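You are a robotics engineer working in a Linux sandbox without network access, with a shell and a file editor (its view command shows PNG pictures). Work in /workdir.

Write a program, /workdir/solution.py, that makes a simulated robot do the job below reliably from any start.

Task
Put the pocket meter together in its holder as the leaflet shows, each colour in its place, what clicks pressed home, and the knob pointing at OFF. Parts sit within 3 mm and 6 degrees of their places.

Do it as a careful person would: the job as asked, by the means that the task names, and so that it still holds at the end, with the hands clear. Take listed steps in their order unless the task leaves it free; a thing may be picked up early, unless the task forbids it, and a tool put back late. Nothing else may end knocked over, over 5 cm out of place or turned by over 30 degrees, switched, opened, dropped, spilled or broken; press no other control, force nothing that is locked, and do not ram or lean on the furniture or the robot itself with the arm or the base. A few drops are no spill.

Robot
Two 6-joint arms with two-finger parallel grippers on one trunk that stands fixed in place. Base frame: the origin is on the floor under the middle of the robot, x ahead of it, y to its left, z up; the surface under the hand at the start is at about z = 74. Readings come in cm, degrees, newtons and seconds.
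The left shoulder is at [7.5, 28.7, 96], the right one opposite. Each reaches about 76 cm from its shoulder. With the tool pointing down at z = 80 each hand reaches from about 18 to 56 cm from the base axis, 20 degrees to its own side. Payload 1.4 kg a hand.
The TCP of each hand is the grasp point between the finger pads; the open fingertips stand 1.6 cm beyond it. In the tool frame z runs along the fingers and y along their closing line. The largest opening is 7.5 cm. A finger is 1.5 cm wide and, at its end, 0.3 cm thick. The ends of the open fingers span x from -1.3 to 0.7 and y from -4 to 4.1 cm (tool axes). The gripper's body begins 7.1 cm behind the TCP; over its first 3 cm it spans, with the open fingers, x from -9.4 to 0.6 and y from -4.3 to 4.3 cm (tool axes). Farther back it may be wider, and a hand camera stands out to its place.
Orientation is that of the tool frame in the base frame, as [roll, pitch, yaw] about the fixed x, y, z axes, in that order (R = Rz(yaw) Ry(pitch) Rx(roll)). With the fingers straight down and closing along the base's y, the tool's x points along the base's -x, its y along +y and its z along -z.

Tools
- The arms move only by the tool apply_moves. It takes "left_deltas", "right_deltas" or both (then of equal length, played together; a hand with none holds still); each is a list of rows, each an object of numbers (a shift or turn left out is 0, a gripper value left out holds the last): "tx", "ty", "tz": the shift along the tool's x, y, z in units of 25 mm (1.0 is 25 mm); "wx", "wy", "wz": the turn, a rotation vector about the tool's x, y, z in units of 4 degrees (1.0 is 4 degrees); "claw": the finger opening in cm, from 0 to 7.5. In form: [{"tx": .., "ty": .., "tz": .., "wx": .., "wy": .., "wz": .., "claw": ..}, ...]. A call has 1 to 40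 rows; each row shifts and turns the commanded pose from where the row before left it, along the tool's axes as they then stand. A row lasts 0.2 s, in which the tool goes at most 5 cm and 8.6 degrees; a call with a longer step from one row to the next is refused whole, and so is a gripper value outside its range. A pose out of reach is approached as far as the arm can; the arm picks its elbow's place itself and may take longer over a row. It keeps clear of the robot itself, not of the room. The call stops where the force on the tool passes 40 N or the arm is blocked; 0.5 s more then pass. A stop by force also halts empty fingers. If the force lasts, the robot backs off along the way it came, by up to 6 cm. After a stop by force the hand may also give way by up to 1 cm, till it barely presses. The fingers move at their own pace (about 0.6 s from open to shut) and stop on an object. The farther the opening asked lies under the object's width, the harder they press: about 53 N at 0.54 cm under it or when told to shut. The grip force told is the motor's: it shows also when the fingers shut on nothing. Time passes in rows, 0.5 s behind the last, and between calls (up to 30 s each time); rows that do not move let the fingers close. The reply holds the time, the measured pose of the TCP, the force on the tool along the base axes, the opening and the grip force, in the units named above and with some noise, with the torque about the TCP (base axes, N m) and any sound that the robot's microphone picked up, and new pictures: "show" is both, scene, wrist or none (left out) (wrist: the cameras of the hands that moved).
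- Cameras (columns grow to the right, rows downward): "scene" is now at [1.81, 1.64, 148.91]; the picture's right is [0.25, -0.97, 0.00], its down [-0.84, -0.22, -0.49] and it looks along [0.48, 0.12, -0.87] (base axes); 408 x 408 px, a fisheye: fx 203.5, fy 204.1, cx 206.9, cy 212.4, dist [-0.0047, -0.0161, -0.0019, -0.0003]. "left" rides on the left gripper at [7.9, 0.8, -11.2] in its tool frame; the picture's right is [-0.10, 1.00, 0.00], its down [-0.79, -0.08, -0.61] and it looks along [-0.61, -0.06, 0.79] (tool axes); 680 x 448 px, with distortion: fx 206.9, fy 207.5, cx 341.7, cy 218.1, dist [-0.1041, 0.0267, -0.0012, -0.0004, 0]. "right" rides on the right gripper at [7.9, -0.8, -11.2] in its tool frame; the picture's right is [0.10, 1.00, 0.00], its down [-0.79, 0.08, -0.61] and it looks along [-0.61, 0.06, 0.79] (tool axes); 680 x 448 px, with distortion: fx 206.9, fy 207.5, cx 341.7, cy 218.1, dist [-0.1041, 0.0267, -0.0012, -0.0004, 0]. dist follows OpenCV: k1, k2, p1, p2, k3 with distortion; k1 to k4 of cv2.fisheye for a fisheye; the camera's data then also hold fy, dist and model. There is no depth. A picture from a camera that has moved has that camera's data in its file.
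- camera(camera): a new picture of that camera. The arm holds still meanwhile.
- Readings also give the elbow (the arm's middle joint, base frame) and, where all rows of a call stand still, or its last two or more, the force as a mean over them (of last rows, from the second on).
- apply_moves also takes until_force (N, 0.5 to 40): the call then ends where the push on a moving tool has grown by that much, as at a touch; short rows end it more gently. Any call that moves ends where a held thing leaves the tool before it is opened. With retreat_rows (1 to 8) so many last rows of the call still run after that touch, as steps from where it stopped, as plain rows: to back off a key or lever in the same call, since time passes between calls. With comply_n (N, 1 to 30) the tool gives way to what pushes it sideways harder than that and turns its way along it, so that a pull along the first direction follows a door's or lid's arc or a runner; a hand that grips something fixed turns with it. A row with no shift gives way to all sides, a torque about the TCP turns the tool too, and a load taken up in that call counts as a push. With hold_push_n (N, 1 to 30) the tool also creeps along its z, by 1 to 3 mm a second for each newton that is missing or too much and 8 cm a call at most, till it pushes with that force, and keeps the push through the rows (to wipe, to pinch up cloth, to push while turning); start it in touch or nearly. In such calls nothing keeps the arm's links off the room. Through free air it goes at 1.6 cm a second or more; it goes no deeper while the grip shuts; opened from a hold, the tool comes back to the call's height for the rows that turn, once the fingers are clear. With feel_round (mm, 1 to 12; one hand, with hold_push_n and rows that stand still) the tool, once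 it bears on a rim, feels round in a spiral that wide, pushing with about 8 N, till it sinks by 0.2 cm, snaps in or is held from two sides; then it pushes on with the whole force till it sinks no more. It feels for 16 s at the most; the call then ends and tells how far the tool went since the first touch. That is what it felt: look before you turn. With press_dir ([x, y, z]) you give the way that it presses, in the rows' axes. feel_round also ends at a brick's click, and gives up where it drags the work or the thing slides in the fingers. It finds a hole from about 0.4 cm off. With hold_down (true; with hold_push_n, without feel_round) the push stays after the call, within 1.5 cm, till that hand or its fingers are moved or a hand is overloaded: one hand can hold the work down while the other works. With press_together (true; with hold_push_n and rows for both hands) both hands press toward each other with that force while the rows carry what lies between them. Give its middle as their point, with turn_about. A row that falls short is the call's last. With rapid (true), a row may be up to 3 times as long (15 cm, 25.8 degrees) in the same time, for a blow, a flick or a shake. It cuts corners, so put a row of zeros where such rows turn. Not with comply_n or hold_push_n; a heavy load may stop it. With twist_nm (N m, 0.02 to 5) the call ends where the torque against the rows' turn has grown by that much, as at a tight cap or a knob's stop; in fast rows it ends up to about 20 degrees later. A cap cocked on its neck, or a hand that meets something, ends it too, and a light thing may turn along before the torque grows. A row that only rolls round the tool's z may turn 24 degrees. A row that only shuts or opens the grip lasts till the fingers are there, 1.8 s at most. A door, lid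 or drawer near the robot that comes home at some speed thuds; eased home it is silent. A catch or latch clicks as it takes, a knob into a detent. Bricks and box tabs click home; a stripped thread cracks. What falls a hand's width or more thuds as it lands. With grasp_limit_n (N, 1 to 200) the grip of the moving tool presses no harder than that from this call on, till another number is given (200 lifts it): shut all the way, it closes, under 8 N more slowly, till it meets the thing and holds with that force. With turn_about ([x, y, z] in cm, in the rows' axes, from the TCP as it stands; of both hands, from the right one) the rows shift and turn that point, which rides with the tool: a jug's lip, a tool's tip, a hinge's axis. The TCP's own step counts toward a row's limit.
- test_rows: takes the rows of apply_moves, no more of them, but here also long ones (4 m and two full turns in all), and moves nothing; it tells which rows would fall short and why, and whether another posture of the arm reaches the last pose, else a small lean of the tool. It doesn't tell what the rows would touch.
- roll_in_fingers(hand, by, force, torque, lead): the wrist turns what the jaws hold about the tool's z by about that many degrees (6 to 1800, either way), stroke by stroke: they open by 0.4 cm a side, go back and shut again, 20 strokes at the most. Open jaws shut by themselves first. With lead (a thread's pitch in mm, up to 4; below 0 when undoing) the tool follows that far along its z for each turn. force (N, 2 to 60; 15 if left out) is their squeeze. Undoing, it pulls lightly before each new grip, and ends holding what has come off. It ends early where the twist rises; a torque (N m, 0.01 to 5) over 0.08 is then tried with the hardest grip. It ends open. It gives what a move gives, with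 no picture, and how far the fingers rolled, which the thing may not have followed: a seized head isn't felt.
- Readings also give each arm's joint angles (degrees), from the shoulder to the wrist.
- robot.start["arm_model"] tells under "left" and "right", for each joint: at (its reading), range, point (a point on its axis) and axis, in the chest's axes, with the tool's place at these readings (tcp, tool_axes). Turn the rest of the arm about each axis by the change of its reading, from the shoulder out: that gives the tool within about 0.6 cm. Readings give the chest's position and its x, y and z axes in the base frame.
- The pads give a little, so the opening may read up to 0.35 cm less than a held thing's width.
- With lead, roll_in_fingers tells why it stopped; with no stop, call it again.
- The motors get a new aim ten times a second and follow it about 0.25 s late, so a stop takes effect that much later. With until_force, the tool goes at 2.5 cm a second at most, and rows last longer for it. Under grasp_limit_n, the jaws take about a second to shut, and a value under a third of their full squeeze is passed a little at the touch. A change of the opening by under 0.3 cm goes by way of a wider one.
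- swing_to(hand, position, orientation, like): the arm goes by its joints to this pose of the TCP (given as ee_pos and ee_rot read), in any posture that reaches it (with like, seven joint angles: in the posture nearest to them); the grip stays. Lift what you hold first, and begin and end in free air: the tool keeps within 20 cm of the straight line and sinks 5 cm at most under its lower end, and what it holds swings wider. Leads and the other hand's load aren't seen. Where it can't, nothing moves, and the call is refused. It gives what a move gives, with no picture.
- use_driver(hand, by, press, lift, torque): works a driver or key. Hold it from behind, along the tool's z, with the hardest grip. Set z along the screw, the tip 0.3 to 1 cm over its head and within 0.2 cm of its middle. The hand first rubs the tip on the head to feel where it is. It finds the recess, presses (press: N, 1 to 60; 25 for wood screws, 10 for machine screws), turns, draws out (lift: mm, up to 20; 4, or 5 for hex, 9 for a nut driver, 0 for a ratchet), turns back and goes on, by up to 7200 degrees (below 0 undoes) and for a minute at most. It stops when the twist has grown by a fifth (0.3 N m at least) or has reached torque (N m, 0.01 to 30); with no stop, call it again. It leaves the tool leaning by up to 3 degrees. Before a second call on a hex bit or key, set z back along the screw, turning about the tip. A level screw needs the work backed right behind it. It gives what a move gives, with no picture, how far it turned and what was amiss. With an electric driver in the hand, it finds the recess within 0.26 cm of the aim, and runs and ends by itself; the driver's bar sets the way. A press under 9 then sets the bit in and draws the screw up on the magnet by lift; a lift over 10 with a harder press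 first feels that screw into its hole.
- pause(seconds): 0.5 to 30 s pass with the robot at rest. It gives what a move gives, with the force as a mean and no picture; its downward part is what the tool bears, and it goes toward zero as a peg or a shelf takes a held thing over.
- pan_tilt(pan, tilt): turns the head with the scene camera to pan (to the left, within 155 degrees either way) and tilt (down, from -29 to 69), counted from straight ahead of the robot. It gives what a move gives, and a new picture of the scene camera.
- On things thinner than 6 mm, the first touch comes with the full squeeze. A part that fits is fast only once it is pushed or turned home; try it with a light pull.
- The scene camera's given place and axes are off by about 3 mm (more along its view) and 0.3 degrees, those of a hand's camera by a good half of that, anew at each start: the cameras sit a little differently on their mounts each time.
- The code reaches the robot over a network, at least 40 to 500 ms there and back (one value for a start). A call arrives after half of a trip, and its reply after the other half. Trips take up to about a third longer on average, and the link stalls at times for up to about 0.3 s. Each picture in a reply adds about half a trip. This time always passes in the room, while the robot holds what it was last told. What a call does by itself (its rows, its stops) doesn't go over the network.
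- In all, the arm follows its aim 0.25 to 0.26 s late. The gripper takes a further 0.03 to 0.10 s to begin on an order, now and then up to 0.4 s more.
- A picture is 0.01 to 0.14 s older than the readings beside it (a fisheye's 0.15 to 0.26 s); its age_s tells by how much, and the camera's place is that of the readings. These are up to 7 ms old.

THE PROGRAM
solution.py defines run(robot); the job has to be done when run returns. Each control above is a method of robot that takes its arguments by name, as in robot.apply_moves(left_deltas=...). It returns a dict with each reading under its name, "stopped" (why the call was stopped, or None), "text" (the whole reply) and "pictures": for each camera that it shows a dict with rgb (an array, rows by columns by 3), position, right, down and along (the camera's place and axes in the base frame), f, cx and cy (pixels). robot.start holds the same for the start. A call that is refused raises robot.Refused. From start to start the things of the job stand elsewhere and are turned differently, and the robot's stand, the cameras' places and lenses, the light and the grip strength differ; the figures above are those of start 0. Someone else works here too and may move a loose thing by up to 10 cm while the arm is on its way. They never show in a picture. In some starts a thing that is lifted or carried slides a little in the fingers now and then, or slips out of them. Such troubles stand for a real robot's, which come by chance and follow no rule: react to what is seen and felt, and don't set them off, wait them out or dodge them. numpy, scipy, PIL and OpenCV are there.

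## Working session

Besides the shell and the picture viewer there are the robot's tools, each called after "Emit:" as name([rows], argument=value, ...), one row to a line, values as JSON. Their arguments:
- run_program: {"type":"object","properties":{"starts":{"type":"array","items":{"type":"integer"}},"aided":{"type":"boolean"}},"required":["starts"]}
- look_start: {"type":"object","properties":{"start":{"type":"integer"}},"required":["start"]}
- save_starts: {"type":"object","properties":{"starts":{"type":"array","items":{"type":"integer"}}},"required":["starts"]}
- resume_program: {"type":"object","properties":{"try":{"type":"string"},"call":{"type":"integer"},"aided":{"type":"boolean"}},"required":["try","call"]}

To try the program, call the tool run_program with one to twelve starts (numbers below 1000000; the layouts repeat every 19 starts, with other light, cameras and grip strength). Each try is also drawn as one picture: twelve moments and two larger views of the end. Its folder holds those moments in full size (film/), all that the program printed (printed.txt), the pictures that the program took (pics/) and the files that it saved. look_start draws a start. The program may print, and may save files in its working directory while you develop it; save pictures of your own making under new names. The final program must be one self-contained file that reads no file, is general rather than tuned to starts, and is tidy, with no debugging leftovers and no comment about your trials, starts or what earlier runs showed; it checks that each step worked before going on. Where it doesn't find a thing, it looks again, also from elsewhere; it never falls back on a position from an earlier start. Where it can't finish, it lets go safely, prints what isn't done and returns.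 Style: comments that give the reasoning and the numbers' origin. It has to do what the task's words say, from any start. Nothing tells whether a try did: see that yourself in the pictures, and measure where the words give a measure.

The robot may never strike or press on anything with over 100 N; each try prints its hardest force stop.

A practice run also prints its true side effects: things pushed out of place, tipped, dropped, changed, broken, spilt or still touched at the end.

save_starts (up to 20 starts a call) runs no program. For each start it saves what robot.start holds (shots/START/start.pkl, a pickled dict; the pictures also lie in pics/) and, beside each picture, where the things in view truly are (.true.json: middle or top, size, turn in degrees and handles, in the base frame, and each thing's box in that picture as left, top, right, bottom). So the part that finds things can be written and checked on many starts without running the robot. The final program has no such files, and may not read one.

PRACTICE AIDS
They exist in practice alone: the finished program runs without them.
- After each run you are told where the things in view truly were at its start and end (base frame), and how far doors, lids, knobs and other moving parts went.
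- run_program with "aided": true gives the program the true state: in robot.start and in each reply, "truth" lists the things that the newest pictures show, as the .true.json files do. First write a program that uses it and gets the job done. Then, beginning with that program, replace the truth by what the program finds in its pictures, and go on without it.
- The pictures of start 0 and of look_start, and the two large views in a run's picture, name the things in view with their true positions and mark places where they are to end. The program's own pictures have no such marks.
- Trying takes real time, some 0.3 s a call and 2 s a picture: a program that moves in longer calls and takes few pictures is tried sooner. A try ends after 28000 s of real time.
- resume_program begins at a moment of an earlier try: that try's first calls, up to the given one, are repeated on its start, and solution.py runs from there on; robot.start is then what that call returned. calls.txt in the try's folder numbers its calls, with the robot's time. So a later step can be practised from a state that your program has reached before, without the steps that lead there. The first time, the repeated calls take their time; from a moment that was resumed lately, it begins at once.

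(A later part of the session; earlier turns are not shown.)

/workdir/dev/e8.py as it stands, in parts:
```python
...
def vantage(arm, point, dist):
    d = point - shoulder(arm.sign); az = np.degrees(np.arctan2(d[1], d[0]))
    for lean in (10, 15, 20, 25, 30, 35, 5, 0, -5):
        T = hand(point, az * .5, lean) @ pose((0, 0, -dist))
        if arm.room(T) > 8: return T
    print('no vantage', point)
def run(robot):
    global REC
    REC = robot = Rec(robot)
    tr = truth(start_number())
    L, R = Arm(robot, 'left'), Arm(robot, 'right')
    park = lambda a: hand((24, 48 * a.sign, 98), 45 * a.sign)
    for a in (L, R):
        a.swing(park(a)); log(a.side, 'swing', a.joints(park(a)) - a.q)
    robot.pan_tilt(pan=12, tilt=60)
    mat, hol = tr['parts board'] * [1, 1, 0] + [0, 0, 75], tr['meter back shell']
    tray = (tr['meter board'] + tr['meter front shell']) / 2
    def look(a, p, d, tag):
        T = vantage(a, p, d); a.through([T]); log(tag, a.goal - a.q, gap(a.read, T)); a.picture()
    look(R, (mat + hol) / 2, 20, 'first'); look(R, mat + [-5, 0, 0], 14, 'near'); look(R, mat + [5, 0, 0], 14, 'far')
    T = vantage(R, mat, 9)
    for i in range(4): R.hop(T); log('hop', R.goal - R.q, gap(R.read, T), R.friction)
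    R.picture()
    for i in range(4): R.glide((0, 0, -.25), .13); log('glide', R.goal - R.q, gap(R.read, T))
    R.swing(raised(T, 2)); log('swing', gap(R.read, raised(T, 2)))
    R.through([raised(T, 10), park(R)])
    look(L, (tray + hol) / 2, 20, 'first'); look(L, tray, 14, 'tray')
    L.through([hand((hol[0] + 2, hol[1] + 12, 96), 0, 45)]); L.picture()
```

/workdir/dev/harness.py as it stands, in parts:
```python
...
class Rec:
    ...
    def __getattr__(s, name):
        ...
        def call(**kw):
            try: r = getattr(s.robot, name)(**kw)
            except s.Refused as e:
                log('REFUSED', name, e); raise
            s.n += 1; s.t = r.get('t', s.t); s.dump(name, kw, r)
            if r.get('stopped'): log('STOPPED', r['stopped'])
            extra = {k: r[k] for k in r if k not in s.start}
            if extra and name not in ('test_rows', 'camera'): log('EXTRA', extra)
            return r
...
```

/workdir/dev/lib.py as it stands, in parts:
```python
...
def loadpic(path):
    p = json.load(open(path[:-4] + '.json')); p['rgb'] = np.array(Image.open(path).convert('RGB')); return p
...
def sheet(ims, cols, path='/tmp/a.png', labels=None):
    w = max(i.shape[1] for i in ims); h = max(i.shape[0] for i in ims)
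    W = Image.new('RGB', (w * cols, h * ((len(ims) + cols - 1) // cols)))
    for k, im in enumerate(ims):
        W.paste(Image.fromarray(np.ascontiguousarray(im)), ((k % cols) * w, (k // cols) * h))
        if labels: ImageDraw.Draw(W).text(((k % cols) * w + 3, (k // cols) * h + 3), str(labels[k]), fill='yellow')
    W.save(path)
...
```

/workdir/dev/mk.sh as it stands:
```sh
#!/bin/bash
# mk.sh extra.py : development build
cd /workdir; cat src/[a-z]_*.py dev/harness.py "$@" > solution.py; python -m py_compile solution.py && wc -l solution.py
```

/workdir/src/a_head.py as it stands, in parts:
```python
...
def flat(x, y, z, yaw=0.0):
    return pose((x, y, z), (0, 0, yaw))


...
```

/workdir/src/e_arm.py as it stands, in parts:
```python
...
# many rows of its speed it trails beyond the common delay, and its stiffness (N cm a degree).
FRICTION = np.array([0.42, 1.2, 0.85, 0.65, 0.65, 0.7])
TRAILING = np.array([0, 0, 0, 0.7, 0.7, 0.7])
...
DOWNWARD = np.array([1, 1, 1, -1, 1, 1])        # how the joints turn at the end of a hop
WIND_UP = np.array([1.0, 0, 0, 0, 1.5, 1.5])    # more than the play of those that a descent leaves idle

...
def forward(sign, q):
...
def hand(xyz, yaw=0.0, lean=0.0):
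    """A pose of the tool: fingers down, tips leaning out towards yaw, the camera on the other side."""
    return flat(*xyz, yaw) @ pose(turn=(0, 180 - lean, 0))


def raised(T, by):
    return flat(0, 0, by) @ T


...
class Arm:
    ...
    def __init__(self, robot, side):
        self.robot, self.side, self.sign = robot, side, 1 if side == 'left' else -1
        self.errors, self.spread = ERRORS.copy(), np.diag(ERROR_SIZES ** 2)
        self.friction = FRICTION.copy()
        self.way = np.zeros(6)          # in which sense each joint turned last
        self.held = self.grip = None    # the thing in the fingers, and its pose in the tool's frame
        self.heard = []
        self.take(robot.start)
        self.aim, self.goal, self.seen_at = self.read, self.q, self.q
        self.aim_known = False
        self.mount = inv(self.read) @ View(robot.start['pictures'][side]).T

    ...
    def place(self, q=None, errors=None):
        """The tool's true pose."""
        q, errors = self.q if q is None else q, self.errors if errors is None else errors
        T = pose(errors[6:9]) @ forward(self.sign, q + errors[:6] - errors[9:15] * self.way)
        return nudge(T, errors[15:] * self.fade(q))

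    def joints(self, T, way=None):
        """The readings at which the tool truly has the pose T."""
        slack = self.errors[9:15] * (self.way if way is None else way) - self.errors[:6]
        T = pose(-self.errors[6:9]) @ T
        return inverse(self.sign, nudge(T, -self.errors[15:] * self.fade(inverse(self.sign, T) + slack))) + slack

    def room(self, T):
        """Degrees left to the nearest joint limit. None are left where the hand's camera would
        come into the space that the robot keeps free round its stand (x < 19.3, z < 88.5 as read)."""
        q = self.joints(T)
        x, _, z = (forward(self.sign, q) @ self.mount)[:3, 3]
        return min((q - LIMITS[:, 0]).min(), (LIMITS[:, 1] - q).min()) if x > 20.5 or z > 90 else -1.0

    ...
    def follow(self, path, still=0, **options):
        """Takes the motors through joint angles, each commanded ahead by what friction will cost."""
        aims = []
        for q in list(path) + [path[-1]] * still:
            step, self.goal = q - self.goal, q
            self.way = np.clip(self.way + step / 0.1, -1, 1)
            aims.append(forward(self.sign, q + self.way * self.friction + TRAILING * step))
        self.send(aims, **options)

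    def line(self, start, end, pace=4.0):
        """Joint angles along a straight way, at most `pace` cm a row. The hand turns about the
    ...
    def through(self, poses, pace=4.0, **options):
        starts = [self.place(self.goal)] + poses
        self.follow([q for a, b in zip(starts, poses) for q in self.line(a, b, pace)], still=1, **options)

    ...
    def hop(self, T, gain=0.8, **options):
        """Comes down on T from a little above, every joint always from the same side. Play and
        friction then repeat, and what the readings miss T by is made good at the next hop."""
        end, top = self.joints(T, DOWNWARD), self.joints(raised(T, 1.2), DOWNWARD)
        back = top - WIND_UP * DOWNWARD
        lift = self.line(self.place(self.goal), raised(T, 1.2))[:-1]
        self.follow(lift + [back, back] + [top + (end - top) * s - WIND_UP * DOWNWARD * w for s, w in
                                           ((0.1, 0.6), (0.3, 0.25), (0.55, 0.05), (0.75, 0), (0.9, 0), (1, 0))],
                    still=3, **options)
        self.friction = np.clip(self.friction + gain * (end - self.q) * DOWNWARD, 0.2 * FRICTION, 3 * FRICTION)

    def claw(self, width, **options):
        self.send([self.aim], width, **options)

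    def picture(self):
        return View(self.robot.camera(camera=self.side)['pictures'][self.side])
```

Emit:
run_program(starts=[95])

```text
start 95: the program ran to its end; ended at 48 s after 26 calls; force stops 0; side effects: none; picture: runs/011_start95/film.png
truly, at the start (base frame, cm): meter board middle [52.6, 20.1, 77.1], turned -84.0 degrees; display block middle [54.9, -2.5, 75.5], turned 58.0 degrees; switch rotor middle [48.6, -9.7, 75.5], turned -81.0 degrees; block battery middle [44.7, -3.9, 75.6], turned -67.0 degrees; white fuse middle [39.8, -8.0, 75.9], turned -87.0 degrees; orange fuse middle [39.6, -4.0, 75.9], turned -87.0 degrees; white button middle [37.3, -10.8, 75.5], turned -28.0 degrees; black button middle [42.1, -10.2, 75.5], turned -180.0 degrees; meter front shell middle [51.6, 28.8, 75.7], turned -84.0 degrees; range knob middle [50.5, -14.8, 76.0], turned -87.0 degrees; black socket collar middle [58.8, -9.1, 75.3], turned 147.0 degrees; red socket collar middle [54.2, -16.9, 75.3], turned -162.0 degrees; meter back shell middle [48.5, 8.0, 75.8], turned -90.0 degrees; parts board middle [52.1, 24.6, 74.9], turned -84.0 degrees; parts board middle [48.1, -9.5, 75.0], turned -87.0 degrees; folded grey t-shirt middle [46.9, -38.7, 76.9], turned -89.0 degrees
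truly, at the end (base frame, cm): meter board middle [52.6, 20.1, 77.1], turned -84.0 degrees; display block middle [54.9, -2.5, 75.5], turned 58.0 degrees; switch rotor middle [48.6, -9.7, 75.5], turned -81.0 degrees; block battery middle [44.7, -3.9, 75.6], turned -67.0 degrees; white fuse middle [39.8, -8.0, 75.9], turned -87.0 degrees; orange fuse middle [39.6, -4.0, 75.9], turned -87.0 degrees; white button middle [37.3, -10.8, 75.5], turned -28.0 degrees; black button middle [42.1, -10.2, 75.5], turned -180.0 degrees; meter front shell middle [51.6, 28.8, 75.7], turned -84.0 degrees; range knob middle [50.5, -14.8, 76.0], turned -87.0 degrees; black socket collar middle [58.8, -9.1, 75.3], turned 147.0 degrees; red socket collar middle [54.2, -16.9, 75.3], turned -162.0 degrees; parts board middle [52.1, 24.6, 74.9], turned -84.0 degrees; meter back shell middle [48.5, 8.0, 75.8], turned -90.0 degrees; remote control middle [34.5, -60.5, 74.8], turned -88.0 degrees; pocket meter leaflet middle [79.3, 13.1, 87.3], turned -100.0 degrees
```

```bash
cd /workdir && grep -v EXTRA runs/011_start95/log.txt; python -c "
exec(open('dev/lib.py').read())
fs=sorted(glob.glob('runs/011_start95/pics/0[0-9][1-9]*.png')+glob.glob('runs/011_start95/pics/0[1-9]0*.png')); print([f[-13:] for f in fs])
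sheet([loadpic(f)['rgb'][::-1,::-1] if 'scene' not in f else loadpic(f)['rgb'] for f in fs],3)
im=Image.open('/tmp/a.png'); im.resize((im.width*2//3,im.height*2//3),Image.LANCZOS).save('/tmp/a.png')
"
```

```text
[1 2s cpu1] left swing [-0.59 -1.43  1.11  0.76 -0.01 -1.46]
[2 3s cpu1] right swing [-0.66 -1.21  0.73  1.13  0.09 -1.43]
[4 10s cpu1] first [-0.07  0.58 -0.85  0.12 -0.08  0.1 ] [-0.05 -0.49  0.12 -0.4  -0.02 -0.13]
[6 12s cpu1] near [-0.02 -0.58 -0.05 -0.13  0.09  0.21] [-0.3   0.17 -0.46 -0.42  0.82  0.81]
[8 14s cpu1] far [ 0.15  0.43 -0.32  0.03  0.22  0.23] [ 0.12 -0.36  0.29  0.43 -0.12 -0.09]
[10 18s cpu1] hop [ 0.1  -0.36 -0.65  0.3   0.04 -0.14] [-0.4   0.04 -0.7  -0.47  0.71 -0.03] [0.5  0.91 0.33 0.41 0.68 0.59]
[11 20s cpu1] hop [-0.07 -0.32  0.01 -0.13 -0.14 -0.2 ] [-0.28  0.2  -0.39 -0.5   0.4   0.05] [0.44 0.66 0.34 0.51 0.58 0.43]
[12 23s cpu1] hop [ 0.05 -0.38  0.05 -0.1  -0.1   0.01] [-0.22  0.12 -0.42 -0.5   0.4   0.15] [0.48 0.35 0.37 0.59 0.49 0.44]
[13 26s cpu1] hop [-0.   -0.32  0.57 -0.33  0.12 -0.02] [-0.09  0.3  -0.15 -0.14  0.17  0.2 ] [0.48 0.24 0.83 0.86 0.59 0.42]
[15 28s cpu1] glide [-0.06 -0.17  0.01 -0.03  0.05  0.01] [-0.23  0.26 -0.53 -0.26  0.25  0.28]
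[16 29s cpu1] glide [-0.02  0.02 -0.16  0.08  0.13  0.06] [-0.23  0.24 -0.71 -0.14  0.17  0.3 ]
[17 31s cpu1] glide [-0.07  0.14 -0.03  0.01  0.08  0.02] [-0.18  0.3  -0.81 -0.1  -0.02  0.3 ]
[18 32s cpu1] glide [-0.05  0.23  0.33 -0.24  0.04  0.05] [-0.07  0.32 -0.84 -0.05 -0.22  0.3 ]
[19 33s cpu1] swing [-0.09  0.24 -1.51 -0.33  0.54  0.18]
[21 42s cpu1] first [-0.23  0.39 -0.66  0.11  0.12 -0.24] [-0.22  0.22  0.05  0.13  0.18  0.25]
[23 44s cpu1] tray [-0.04 -0.57  0.67 -0.45 -0.1  -0.05] [-0.   -0.35 -0.19  0.03  0.5  -0.57]
['003_scene.png', '006_right.png', '008_right.png', '010_right.png', '017_right.png', '/027_left.png', '/030_left.png', '/032_left.png']
```

View /tmp/a.png

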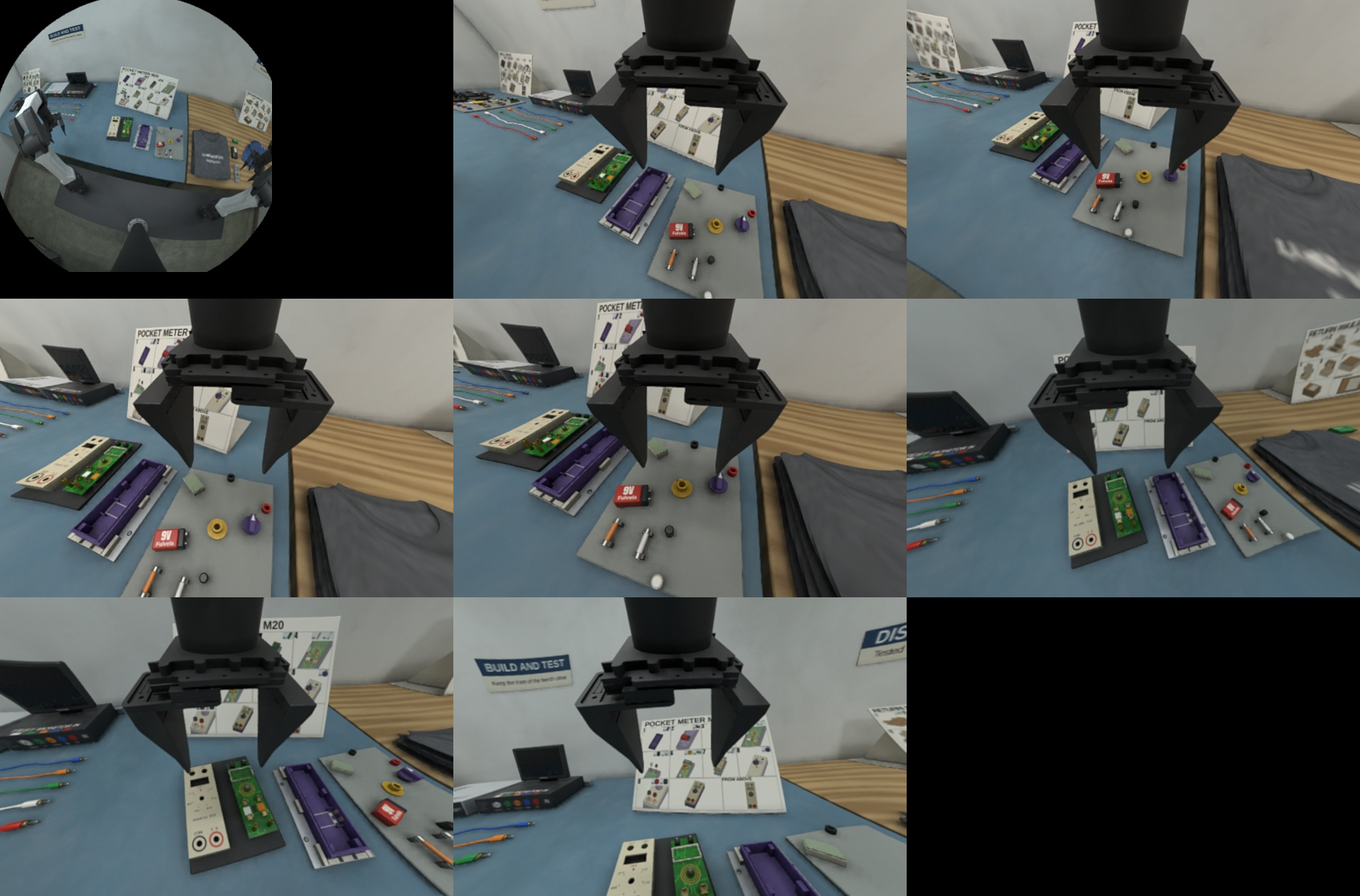

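```bash
cd /workdir && python - <<'EOF'
s=open('src/e_arm.py').read()
s=s.replace("FRICTION = np.array([0.42, 1.2, 0.85, 0.65, 0.65, 0.7])","FRICTION = np.array([0.45, 1.5, 1.2, 0.7, 0.7, 0.7])")
s=s.replace("WIND_UP = np.array([1.0, 0, 0, 0, 1.5, 1.5])    # more than the play of those that a descent leaves idle","WIND_UP = np.array([1.0, 1.5, 1.2, 1.8, 1.5, 1.5])      # its least run-up: more than play and doubt about friction")
s=s.replace("        self.friction = FRICTION.copy()\n","        self.trim = np.zeros(6)         # what friction costs beyond FRICTION at the end of a hop\n")
s=s.replace("aims.append(forward(self.sign, q + self.way * self.friction + TRAILING * step))","lead = self.way * FRICTION + self.trim * np.maximum(self.way * DOWNWARD, 0) + TRAILING * step\n            aims.append(forward(self.sign, q + lead))")
a=s.index("        end, top = self.joints(T, DOWNWARD)"); b=s.index("    def claw")
s=s[:a]+'''        end = self.joints(T, DOWNWARD)
        descent = end - self.joints(raised(T, 1.2), DOWNWARD)
        extra = DOWNWARD * np.maximum(WIND_UP - descent * DOWNWARD, 0)
        # The extra run-up, which goes sideways, is used up before the descent is.
        shares = ((1, 1), (1, 1), (0.9, 0.6), (0.7, 0.25), (0.45, 0.05), (0.25, 0), (0.1, 0), (0, 0))
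        self.follow(self.line(self.place(self.goal), raised(T, 1.2))[:-1]
                    + [end - a * descent - b * extra for a, b in shares], still=3, **options)
        self.trim = np.clip(self.trim + gain * (end - self.q), -1.2, 1.2)

'''+s[b:]
open('src/e_arm.py','w').write(s)
s=open('dev/e8.py').read()
s=s.replace("R.friction","R.trim").replace("T = vantage(R, mat, 9)","T = vantage(R, mat, 6.5)").replace("hand((hol[0] + 2, hol[1] + 12, 96), 0, 45)","hand((hol[0] + 9, hol[1] + 4, 90), -10, 50)")
s=s.replace("L.through([hand((hol[0] + 9, hol[1] + 4, 90), -10, 50)]); L.picture()","T = hand((hol[0] + 9, hol[1] + 4, 90), -10, 50)\n    while L.room(T) < 3: T = flat(-1, 0, 0) @ T\n    L.through([T]); L.picture()")
open('dev/e8.py','w').write(s)
s=open('dev/harness.py').read()
s=s.replace("if k not in s.start}","if k not in s.start and 'joints allow' not in k}")
open('dev/harness.py','w').write(s)
EOF
dev/mk.sh dev/e8.py
```

```text
768 solution.py
```

Emit:
run_program(starts=[96,97,98,99,100,101,102,103,104])

```text
start 96: the program ran to its end; ended at 44 s after 26 calls; force stops 0; side effects: none; picture: runs/012_start96/film.png
truly, at the start (base frame, cm): meter board middle [34.3, 15.0, 77.1], turned -107.0 degrees; display block middle [45.8, -17.9, 75.5], turned -96.0 degrees; switch rotor middle [36.4, -8.2, 75.5], turned -29.0 degrees; block battery middle [47.9, -8.1, 75.6], turned 68.0 degrees; white fuse middle [30.1, -9.8, 75.9], turned -96.0 degrees; orange fuse middle [30.5, -5.8, 75.9], turned -96.0 degrees; white button middle [40.6, -14.7, 75.5], turned 62.0 degrees; black button middle [26.3, -19.4, 75.5], turned 36.0 degrees; meter front shell middle [36.9, 23.3, 75.7], turned -107.0 degrees; range knob middle [32.5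, -18.0, 75.9], turned -45.0 degrees; black socket collar middle [37.3, -14.1, 75.3], turned -175.0 degrees; red socket collar middle [28.0, -16.3, 75.3], turned 21.0 degrees; parts board middle [38.1, -12.6, 75.0], turned -96.0 degrees; parts board middle [35.7, 19.3, 74.9], turned -107.0 degrees; meter back shell middle [43.5, 3.0, 75.8], turned -90.0 degrees; folded grey t-shirt middle [41.9, -43.7, 76.9], turned -89.0 degrees
truly, at the end (base frame, cm): meter board middle [34.3, 15.0, 77.1], turned -107.0 degrees; display block middle [45.8, -17.9, 75.5], turned -96.0 degrees; switch rotor middle [36.4, -8.2, 75.5], turned -29.0 degrees; block battery middle [47.9, -8.1, 75.6], turned 68.0 degrees; white fuse middle [30.1, -9.8, 75.9], turned -96.0 degrees; orange fuse middle [30.5, -5.8, 75.9], turned -96.0 degrees; white button middle [40.6, -14.7, 75.5], turned 62.0 degrees; black button middle [26.3, -19.4, 75.5], turned 36.0 degrees; meter front shell middle [36.9, 23.3, 75.7], turned -107.0 degrees; range knob middle [32.5, -18.0, 75.9], turned -45.0 degrees; black socket collar middle [37.3, -14.1, 75.3], turned -175.0 degrees; red socket collar middle [28.0, -16.3, 75.3], turned 21.0 degrees; meter back shell middle [43.5, 3.0, 75.8], turned -90.0 degrees; pocket meter leaflet middle [72.8, -1.6, 87.3], turned -79.0 degrees; parts board middle [35.7, 19.3, 74.9], turned -107.0 degrees; folded grey t-shirt middle [41.9, -43.7, 76.9], turned -89.0 degrees

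start 97: the program ran to its end; ended at 46 s after 26 calls; force stops 0; side effects: none; picture: runs/012_start97/film.png
truly, at the start (base frame, cm): meter board middle [31.8, 20.7, 77.1], turned -87.0 degrees; display block middle [41.6, -15.8, 76.1], turned 21.0 degrees; switch rotor middle [41.3, -3.0, 75.5], turned 38.0 degrees; block battery middle [46.0, -5.1, 75.6], turned -91.0 degrees; white fuse middle [29.5, -7.5, 75.9], turned -91.0 degrees; orange fuse middle [29.6, -3.5, 75.9], turned -91.0 degrees; white button middle [32.8, -18.2, 75.5], turned 70.0 degrees; black button middle [33.4, -6.3, 75.5], turned 87.0 degrees; meter front shell middle [31.4, 29.4, 75.7], turned -87.0 degrees; range knob middle [39.2, -9.1, 75.9], turned -126.0 degrees; black socket collar middle [32.8, -13.5, 75.3], turned 59.0 degrees; red socket collar middle [34.1, -10.0, 75.3], turned -91.0 degrees; parts board middle [37.6, -9.7, 75.0], turned -91.0 degrees; meter back shell middle [38.5, 8.0, 75.8], turned -90.0 degrees; parts board middle [31.6, 25.2, 74.9], turned -87.0 degrees; folded grey t-shirt middle [36.9, -38.7, 76.9], turned -89.0 degrees
truly, at the end (base frame, cm): meter board middle [31.8, 20.7, 77.1], turned -87.0 degrees; display block middle [41.6, -15.8, 76.1], turned 21.0 degrees; switch rotor middle [41.3, -3.0, 75.5], turned 38.0 degrees; block battery middle [46.0, -5.1, 75.6], turned -91.0 degrees; white fuse middle [29.5, -7.5, 75.9], turned -91.0 degrees; white button middle [32.8, -18.2, 75.5], turned 70.0 degrees; black button middle [33.4, -6.3, 75.5], turned 87.0 degrees; meter front shell middle [31.4, 29.4, 75.7], turned -87.0 degrees; range knob middle [39.2, -9.1, 75.9], turned -126.0 degrees; black socket collar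 middle [32.8, -13.5, 75.3], turned 59.0 degrees; red socket collar middle [36.2, -13.0, 75.3], turned -101.0 degrees; pocket meter leaflet middle [63.7, 10.6, 87.3], turned -88.0 degrees; meter back shell middle [38.5, 8.0, 75.8], turned -90.0 degrees; parts board middle [31.6, 25.2, 74.9], turned -87.0 degrees; folded grey t-shirt middle [36.9, -38.7, 76.9], turned -89.0 degrees; remote control middle [24.5, -60.5, 74.8], turned -88.0 degrees

start 98: the program ran to its end; ended at 48 s after 26 calls; force stops 0; side effects: none; picture: runs/012_start98/film.png
truly, at the start (base frame, cm): meter board middle [41.2, 27.0, 77.1], turned -104.0 degrees; display block middle [51.7, -11.2, 75.5], turned 10.0 degrees; switch rotor middle [51.0, -6.8, 75.5], turned 7.0 degrees; block battery middle [43.1, -0.4, 75.6], turned 59.0 degrees; white fuse middle [33.9, -1.8, 75.9], turned -88.0 degrees; orange fuse middle [33.8, 2.2, 75.9], turned -88.0 degrees; white button middle [33.6, -10.4, 75.5], turned -88.0 degrees; black button middle [33.5, -6.2, 75.5], turned -88.0 degrees; meter front shell middle [43.3, 35.4, 75.7], turned -104.0 degrees; range knob middle [44.4, -9.0, 76.0], turned -88.0 degrees; black socket collar middle [36.8, -10.5, 75.3], turned -164.0 degrees; parts board middle [42.2, -3.5, 75.0], turned -88.0 degrees; meter back shell middle [38.5, 13.0, 75.8], turned -90.0 degrees; folded grey t-shirt middle [36.9, -33.7, 76.9], turned -89.0 degrees; folded grey t-shirt middle [37.6, -33.4, 74.9], turned -91.0 degrees; parts board middle [42.3, 31.4, 74.9], turned -104.0 degrees
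truly, at the end (base frame, cm): meter board middle [41.2, 27.0, 77.1], turned -104.0 degrees; display block middle [51.7, -11.2, 75.5], turned 10.0 degrees; switch rotor middle [51.0, -6.8, 75.5], turned 7.0 degrees; block battery middle [43.1, -0.4, 75.6], turned 59.0 degrees; white button middle [33.6, -10.4, 75.5], turned -88.0 degrees; black button middle [33.5, -6.2, 75.5], turned -88.0 degrees; meter front shell middle [43.3, 35.4, 75.7], turned -104.0 degrees; range knob middle [44.4, -9.0, 76.0], turned -88.0 degrees; black socket collar middle [36.8, -10.5, 75.3], turned -164.0 degrees; red socket collar middle [51.9, 3.5, 75.3], turned 53.0 degrees; meter back shell middle [38.5, 13.0, 75.8], turned -90.0 degrees; parts board middle [42.3, 31.4, 74.9], turned -104.0 degrees; pocket meter leaflet middle [68.3, 16.5, 87.3], turned -98.0 degrees; remote control middle [24.5, -55.5, 74.8], turned -88.0 degrees; parts board middle [42.2, -3.5, 75.0], turned -88.0 degrees; folded grey t-shirt middle [36.9, -33.7, 76.9], turned -89.0 degrees

start 99: the program ran to its end; ended at 49 s after 26 calls; force stops 0; side effects: none; picture: runs/012_start99/film.png
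truly, at the start (base frame, cm): meter board middle [41.2, 22.3, 77.1], turned -87.0 degrees; display block middle [42.6, -11.9, 75.5], turned 36.0 degrees; switch rotor middle [32.5, 1.1, 75.5], turned -14.0 degrees; block battery middle [41.8, -0.7, 75.6], turned -90.0 degrees; white fuse middle [25.4, -3.3, 75.9], turned -90.0 degrees; orange fuse middle [25.4, 0.7, 75.9], turned -90.0 degrees; white button middle [28.1, -7.2, 75.5], turned 160.0 degrees; black button middle [22.9, -10.5, 75.5], turned -32.0 degrees; meter front shell middle [40.8, 31.0, 75.7], turned -87.0 degrees; range knob middle [35.7, -8.3, 75.9], turned 35.0 degrees; black socket collar middle [37.8, -4.3, 75.3], turned -3.0 degrees; red socket collar middle [34.0, -4.5, 75.3], turned 77.0 degrees; parts board middle [33.6, -5.4, 75.0], turned -90.0 degrees; meter back shell middle [38.5, 13.0, 75.8], turned -90.0 degrees; parts board middle [41.0, 26.8, 74.9], turned -87.0 degrees; folded grey t-shirt middle [36.9, -33.7, 76.9], turned -89.0 degrees
truly, at the end (base frame, cm): meter board middle [41.2, 22.3, 77.1], turned -87.0 degrees; display block middle [42.6, -11.9, 75.5], turned 36.0 degrees; block battery middle [41.8, -0.7, 75.6], turned -90.0 degrees; meter front shell middle [40.8, 31.0, 75.7], turned -87.0 degrees; range knob middle [35.7, -8.3, 75.9], turned 35.0 degrees; black socket collar middle [37.8, -4.3, 75.3], turned -3.0 degrees; meter back shell middle [38.5, 13.0, 75.8], turned -90.0 degrees; parts board middle [41.0, 26.8, 74.9], turned -87.0 degrees; pocket meter leaflet middle [68.7, 17.7, 87.3], turned -82.0 degrees; remote control middle [24.5, -55.5, 74.8], turned -88.0 degrees; folded grey t-shirt middle [36.9, -33.7, 76.9], turned -89.0 degrees; mended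 tuner middle [40.3, -55.0, 74.9], turned -2.0 degrees; folded grey t-shirt middle [37.6, -33.4, 74.9], turned -91.0 degrees; parts board middle [33.6, -5.4, 75.0], turned -90.0 degrees; battery pack middle [50.7, -58.0, 74.8], turned -94.0 degrees

start 100: the program crashed; ended at 6 s after 3 calls; force stops 0; side effects: none; picture: runs/012_start100/film.png
truly, at the start (base frame, cm): meter board middle [46.4, 24.9, 77.1], turned -97.0 degrees; display block middle [58.2, -13.0, 75.5], turned -167.0 degrees; switch rotor middle [47.6, -0.8, 75.5], turned 138.0 degrees; block battery middle [55.9, -3.4, 75.6], turned 0.0 degrees; white fuse middle [42.4, -2.8, 75.9], turned -91.0 degrees; orange fuse middle [42.4, 1.2, 75.9], turned -91.0 degrees; meter front shell middle [47.4, 33.6, 75.7], turned -97.0 degrees; range knob middle [52.5, -10.4, 76.0], turned -91.0 degrees; black socket collar middle [41.7, -5.2, 75.3], turned 92.0 degrees; parts board middle [46.9, 29.4, 74.9], turned -97.0 degrees; meter back shell middle [53.5, 13.0, 75.8], turned -90.0 degrees; parts board middle [50.6, -4.9, 75.0], turned -91.0 degrees; folded grey t-shirt middle [51.9, -33.7, 76.9], turned -89.0 degrees; folded grey t-shirt middle [52.6, -33.4, 74.9], turned -91.0 degrees
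truly, at the end (base frame, cm): meter board middle [46.4, 24.9, 77.1], turned -97.0 degrees; display block middle [58.2, -13.0, 75.5], turned -167.0 degrees; switch rotor middle [47.6, -0.8, 75.5], turned 138.0 degrees; block battery middle [55.9, -3.4, 75.6], turned 0.0 degrees; white fuse middle [42.4, -2.8, 75.9], turned -91.0 degrees; orange fuse middle [42.4, 1.2, 75.9], turned -91.0 degrees; white button middle [46.0, 3.6, 75.5], turned -67.0 degrees; meter front shell middle [47.4, 33.6, 75.7], turned -97.0 degrees; range knob middle [52.5, -10.4, 76.0], turned -91.0 degrees; black socket collar middle [41.7, -5.2, 75.3], turned 92.0 degrees; red socket collar middle [53.5, 2.8, 75.3], turned 129.0 degrees; remote control middle [39.5, -55.5, 74.8], turned -88.0 degrees; folded grey t-shirt middle [51.9, -33.7, 76.9], turned -89.0 degrees; parts board middle [46.9, 29.4, 74.9], turned -97.0 degrees; folded grey t-shirt middle [52.6, -33.4, 74.9], turned -91.0 degrees; mended tuner middle [55.3, -55.0, 74.9], turned -2.0 degrees
Traceback (most recent call last):
  File "solution.py", line 754, in run
    mat, hol = tr['parts board'] * [1, 1, 0] + [0, 0, 75], tr['meter back shell']
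               ~~^^^^^^^^^^^^^^^
KeyError: 'parts board'

start 101: the program ran to its end; ended at 44 s after 26 calls; force stops 0; side effects: none; picture: runs/012_start101/film.png
truly, at the start (base frame, cm): meter board middle [37.5, 27.3, 77.1], turned -102.0 degrees; display block middle [50.2, -7.5, 75.5], turned -82.0 degrees; switch rotor middle [37.7, -10.5, 75.5], turned 128.0 degrees; block battery middle [49.0, 1.7, 75.6], turned -82.0 degrees; white fuse middle [33.1, -3.2, 75.9], turned -82.0 degrees; orange fuse middle [32.6, 0.7, 75.9], turned -82.0 degrees; white button middle [42.3, -4.4, 75.5], turned -91.0 degrees; black button middle [45.5, -2.1, 75.5], turned -164.0 degrees; meter front shell middle [39.3, 35.8, 75.7], turned -102.0 degrees; range knob middle [44.2, -9.3, 76.0], turned -82.0 degrees; black socket collar middle [38.5, 3.5, 75.3], turned -33.0 degrees; red socket collar middle [38.1, -5.0, 75.3], turned -82.0 degrees; meter back shell middle [38.5, 13.0, 75.8], turned -90.0 degrees; parts board middle [38.5, 31.7, 74.9], turned -102.0 degrees; folded grey t-shirt middle [36.9, -33.7, 76.9], turned -89.0 degrees; remote control middle [24.5, -55.5, 74.8], turned -88.0 degrees
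truly, at the end (base frame, cm): meter board middle [37.5, 27.3, 77.1], turned -102.0 degrees; display block middle [50.2, -7.5, 75.5], turned -82.0 degrees; switch rotor middle [37.7, -10.5, 75.5], turned 128.0 degrees; block battery middle [49.0, 1.7, 75.6], turned -82.0 degrees; white fuse middle [33.1, -3.2, 75.9], turned -82.0 degrees; white button middle [42.3, -4.4, 75.5], turned -91.0 degrees; black button middle [45.5, -2.1, 75.5], turned -164.0 degrees; meter front shell middle [39.3, 35.8, 75.7], turned -102.0 degrees; range knob middle [44.2, -9.3, 76.0], turned -82.0 degrees; black socket collar middle [38.5, 3.5, 75.3], turned -33.0 degrees; red socket collar middle [38.1, -5.0, 75.3], turned -82.0 degrees; meter back shell middle [38.5, 13.0, 75.8], turned -90.0 degrees; parts board middle [38.5, 31.7, 74.9], turned -102.0 degrees; pocket meter leaflet middle [69.3, 9.2, 87.3], turned -95.0 degrees; remote control middle [24.5, -55.5, 74.8], turned -88.0 degrees; parts board middle [41.5, -4.1, 75.0], turned -82.0 degrees

start 102: the program ran to its end; ended at 47 s after 26 calls; force stops 0; side effects: none; picture: runs/012_start102/film.png
truly, at the start (base frame, cm): meter board middle [47.5, 15.8, 77.1], turned -80.0 degrees; display block middle [50.7, -14.9, 75.5], turned -21.0 degrees; switch rotor middle [38.3, -12.3, 75.5], turned 29.0 degrees; block battery middle [49.5, -7.2, 75.6], turned -87.0 degrees; white fuse middle [33.3, -10.8, 75.9], turned -87.0 degrees; orange fuse middle [33.1, -6.8, 75.9], turned -87.0 degrees; white button middle [39.7, -20.2, 75.5], turned 15.0 degrees; black button middle [32.3, -18.9, 75.5], turned -72.0 degrees; meter front shell middle [45.9, 24.4, 75.7], turned -80.0 degrees; range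 knob middle [43.8, -17.8, 76.0], turned -87.0 degrees; black socket collar middle [37.8, -6.9, 75.3], turned 3.0 degrees; red socket collar middle [44.7, -13.9, 75.3], turned -120.0 degrees; meter back shell middle [48.5, 3.0, 75.8], turned -90.0 degrees; parts board middle [46.7, 20.2, 74.9], turned -80.0 degrees; parts board middle [41.6, -12.4, 75.0], turned -87.0 degrees; folded grey t-shirt middle [46.9, -43.7, 76.9], turned -89.0 degrees
truly, at the end (base frame, cm): meter board middle [47.5, 15.8, 77.1], turned -80.0 degrees; display block middle [50.7, -14.9, 75.5], turned -21.0 degrees; switch rotor middle [38.3, -12.3, 75.5], turned 29.0 degrees; block battery middle [49.5, -7.2, 75.6], turned -87.0 degrees; white fuse middle [33.3, -10.8, 75.9], turned -87.0 degrees; orange fuse middle [33.1, -6.8, 75.9], turned -87.0 degrees; white button middle [39.7, -20.2, 75.5], turned 15.0 degrees; black button middle [32.3, -18.9, 75.5], turned -72.0 degrees; meter front shell middle [45.9, 24.4, 75.7], turned -80.0 degrees; range knob middle [43.8, -17.8, 76.0], turned -87.0 degrees; black socket collar middle [37.8, -6.9, 75.3], turned 3.0 degrees; red socket collar middle [44.7, -13.9, 75.3], turned -120.0 degrees; meter back shell middle [48.5, 3.0, 75.8], turned -90.0 degrees; pocket meter leaflet middle [77.3, -0.2, 87.3], turned -111.0 degrees; parts board middle [46.7, 20.2, 74.9], turned -80.0 degrees; parts board middle [41.6, -12.4, 75.0], turned -87.0 degrees

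start 103: the program ran to its end; ended at 53 s after 26 calls; force stops 0; side effects: none; picture: runs/012_start103/film.png
truly, at the start (base frame, cm): meter board middle [47.8, 17.7, 77.1], turned -91.0 degrees; display block middle [50.7, -10.3, 75.5], turned -107.0 degrees; switch rotor middle [44.1, -3.8, 75.5], turned -86.0 degrees; block battery middle [50.3, -3.6, 75.6], turned -86.0 degrees; white fuse middle [34.1, -7.4, 75.9], turned -86.0 degrees; orange fuse middle [33.8, -3.4, 75.9], turned -86.0 degrees; white button middle [40.7, -9.0, 75.5], turned 39.0 degrees; black button middle [35.5, -9.9, 75.5], turned -175.0 degrees; meter front shell middle [47.9, 26.4, 75.7], turned -91.0 degrees; range knob middle [34.4, -14.9, 75.9], turned 79.0 degrees; black socket collar middle [39.2, -14.1, 75.3], turned -86.0 degrees; red socket collar middle [40.1, -5.1, 75.3], turned -113.0 degrees; parts board middle [42.4, -8.9, 75.0], turned -86.0 degrees; meter back shell middle [53.5, 8.0, 75.8], turned -90.0 degrees; parts board middle [47.9, 22.2, 74.9], turned -91.0 degrees; folded grey t-shirt middle [51.9, -38.7, 76.9], turned -89.0 degrees
truly, at the end (base frame, cm): meter board middle [47.8, 17.7, 77.1], turned -91.0 degrees; display block middle [50.7, -10.3, 75.5], turned -107.0 degrees; switch rotor middle [44.1, -3.8, 75.5], turned -86.0 degrees; block battery middle [50.3, -3.6, 75.6], turned -86.0 degrees; white fuse middle [34.1, -7.4, 75.9], turned -86.0 degrees; orange fuse middle [33.8, -3.4, 75.9], turned -86.0 degrees; white button middle [40.7, -9.0, 75.5], turned 39.0 degrees; black button middle [35.5, -9.9, 75.5], turned -175.0 degrees; meter front shell middle [47.9, 26.4, 75.7], turned -91.0 degrees; range knob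 middle [34.4, -14.9, 75.9], turned 79.0 degrees; black socket collar middle [39.2, -14.1, 75.3], turned -86.0 degrees; red socket collar middle [40.1, -5.1, 75.3], turned -113.0 degrees; meter back shell middle [53.5, 8.0, 75.8], turned -90.0 degrees; pocket meter leaflet middle [84.5, 13.8, 87.3], turned -75.0 degrees; parts board middle [47.9, 22.2, 74.9], turned -91.0 degrees; remote control middle [39.5, -60.5, 74.8], turned -88.0 degrees

start 104: the program crashed; ended at 5 s after 3 calls; force stops 0; side effects: none; picture: runs/012_start104/film.png
truly, at the start (base frame, cm): meter board middle [53.5, 29.5, 77.1], turned -90.0 degrees; display block middle [50.2, -4.9, 75.5], turned -49.0 degrees; switch rotor middle [38.7, -4.5, 75.5], turned 158.0 degrees; block battery middle [52.2, 5.4, 75.6], turned -96.0 degrees; white fuse middle [35.6, 4.2, 75.9], turned -96.0 degrees; orange fuse middle [36.0, 8.2, 75.9], turned -96.0 degrees; white button middle [34.7, -0.7, 75.5], turned -91.0 degrees; black button middle [38.6, 10.5, 75.5], turned -37.0 degrees; meter front shell middle [53.5, 38.2, 75.7], turned -90.0 degrees; range knob middle [41.6, 0.2, 75.9], turned 3.0 degrees; black socket collar middle [46.1, 0.6, 75.3], turned 120.0 degrees; red socket collar middle [51.6, 0.4, 75.3], turned 125.0 degrees; parts board middle [43.5, 1.4, 75.0], turned -96.0 degrees; meter back shell middle [53.5, 18.0, 75.8], turned -90.0 degrees; parts board middle [53.5, 34.0, 74.9], turned -90.0 degrees; folded grey t-shirt middle [51.9, -28.7, 76.9], turned -89.0 degrees
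truly, at the end (base frame, cm): meter board middle [53.5, 29.5, 77.1], turned -90.0 degrees; display block middle [50.2, -4.9, 75.5], turned -49.0 degrees; switch rotor middle [38.7, -4.5, 75.5], turned 158.0 degrees; block battery middle [52.2, 5.4, 75.6], turned -96.0 degrees; white fuse middle [35.6, 4.2, 75.9], turned -96.0 degrees; orange fuse middle [36.0, 8.2, 75.9], turned -96.0 degrees; white button middle [34.7, -0.7, 75.5], turned -91.0 degrees; black button middle [38.6, 10.5, 75.5], turned -37.0 degrees; meter front shell middle [53.5, 38.2, 75.7], turned -90.0 degrees; range knob middle [41.6, 0.2, 75.9], turned 3.0 degrees; black socket collar middle [46.1, 0.6, 75.3], turned 120.0 degrees; red socket collar middle [51.6, 0.4, 75.3], turned 125.0 degrees; remote control middle [39.5, -50.5, 74.8], turned -88.0 degrees; mended tuner middle [55.3, -50.0, 74.9], turned -2.0 degrees; parts board middle [53.5, 34.0, 74.9], turned -90.0 degrees; folded grey t-shirt middle [51.9, -28.7, 76.9], turned -89.0 degrees
Traceback (most recent call last):
  File "solution.py", line 754, in run
    mat, hol = tr['parts board'] * [1, 1, 0] + [0, 0, 75], tr['meter back shell']
               ~~^^^^^^^^^^^^^^^
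KeyError: 'parts board'
```

```bash
cd /workdir && for s in 96 97 102; do grep -E "hop|glide" runs/012_start$s/log.txt | cut -d']' -f2-; done; python -c "
exec(open('dev/lib.py').read())
ims=[]
for r in sorted(glob.glob('runs/012_*')):
    f=sorted(glob.glob(r+'/pics/*left.png'))[-1]
    if '000_' in f: continue
    ims.append(cv2.resize(loadpic(f)['rgb'][::-1,::-1][150:390,170:510],None,fx=1.3,fy=1.3,interpolation=cv2.INTER_CUBIC))
sheet(ims,3)
"
```

```text
 hop [-0.01 -0.32 -0.5  -0.01 -0.01 -0.11] [-0.53 -0.04 -0.49 -0.6   0.77  0.1 ] [-0.01 -0.25 -0.4  -0.01 -0.01 -0.09]
 hop [-0.03 -0.35 -0.14 -0.03 -0.   -0.22] [-0.34  0.09 -0.38 -0.43  0.51  0.02] [-0.04 -0.54 -0.51 -0.03 -0.01 -0.26]
 hop [ 0.14  0.22  0.17 -0.15  0.16  0.09] [-0.04  0.16  0.07  0.02 -0.1   0.17] [ 0.07 -0.36 -0.38 -0.15  0.12 -0.19]
 hop [-0.12 -0.1  -0.38  0.25 -0.04  0.01] [-0.33  0.12 -0.32 -0.36  0.22  0.32] [-0.02 -0.43 -0.68  0.05  0.08 -0.19]
 glide [-0.09 -0.08 -0.23 -0.23 -0.06  0.02] [-0.41  0.05 -0.5  -0.53  0.48  0.3 ]
 glide [-0.09  0.17  0.05 -0.02 -0.06 -0.05] [-0.12  0.22 -0.51 -0.17 -0.15  0.24]
 glide [-0.1   0.11 -0.11  0.19 -0.06 -0.06] [-0.15  0.21 -0.85 -0.17 -0.15  0.24]
 glide [-0.07  0.02  0.01  0.06 -0.03 -0.03] [-0.14  0.2  -1.11 -0.19 -0.05  0.24]
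 hop [-0.16 -0.3  -0.42 -0.03  0.   -0.09] [-0.53  0.04 -0.46 -0.61  0.65  0.27] [-0.13 -0.24 -0.33 -0.02  0.   -0.07]
 hop [-0.05 -0.09 -0.28  0.26  0.01 -0.14] [-0.27  0.13 -0.29 -0.25  0.14  0.11] [-0.17 -0.32 -0.56  0.19  0.01 -0.19]
 hop [-0.03  0.05  0.16 -0.22 -0.01 -0.12] [-0.16  0.18 -0.04 -0.22  0.04  0.11] [-0.19 -0.28 -0.43  0.01  0.   -0.29]
 hop [ 0.06  0.   -0.33  0.35  0.12  0.07] [-0.22  0.1  -0.25 -0.12  0.07  0.22] [-0.15 -0.28 -0.7   0.29  0.09 -0.23]
 glide [ 0.02 -0.22  0.02 -0.1   0.1   0.01] [-0.25  0.11 -0.5  -0.3   0.33  0.21]
 glide [-0.02 -0.   -0.   -0.1   0.03 -0.02] [-0.22  0.14 -0.63 -0.25  0.14  0.21]
 glide [-0.    0.01  0.17 -0.28  0.04  0.  ] [-0.18  0.15 -0.81 -0.25  0.14  0.21]
 glide [ 0.04 -0.14  0.31 -0.27  0.04  0.04] [-0.12  0.16 -1.1  -0.25  0.14  0.21]
 hop [-0.06 -0.35 -0.48  0.03  0.06 -0.18] [-0.53  0.07 -0.54 -0.49  0.81  0.1 ] [-0.05 -0.28 -0.38  0.02  0.05 -0.14]
 hop [-0.11  0.06  0.04 -0.11 -0.03 -0.2 ] [-0.19  0.25 -0.08 -0.21  0.05  0.11] [-0.14 -0.23 -0.35 -0.06  0.02 -0.3 ]
 hop [-0.04  0.02 -0.33  0.37 -0.21  0.07] [-0.18  0.12 -0.25 -0.38 -0.09  0.28] [-0.17 -0.22 -0.62  0.23 -0.14 -0.24]
 hop [ 0.1  -0.2   0.24 -0.31  0.17 -0.  ] [-0.17  0.15 -0.17 -0.19  0.37  0.13] [-0.1  -0.38 -0.43 -0.01 -0.01 -0.24]
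 glide [ 0.05  0.03  0.37 -0.4  -0.01 -0.03] [-0.07  0.18 -0.22 -0.21  0.05  0.11]
 glide [ 0.04  0.09  0.28 -0.27 -0.03 -0.05] [-0.06  0.19 -0.47 -0.19 -0.05  0.11]
 glide [ 0.05  0.07  0.05 -0.12 -0.01 -0.04] [-0.14  0.15 -0.82 -0.21  0.05  0.11]
 glide [ 0.04  0.1   0.03 -0.03 -0.03 -0.04] [-0.11  0.16 -1.06 -0.19 -0.05  0.11]
```

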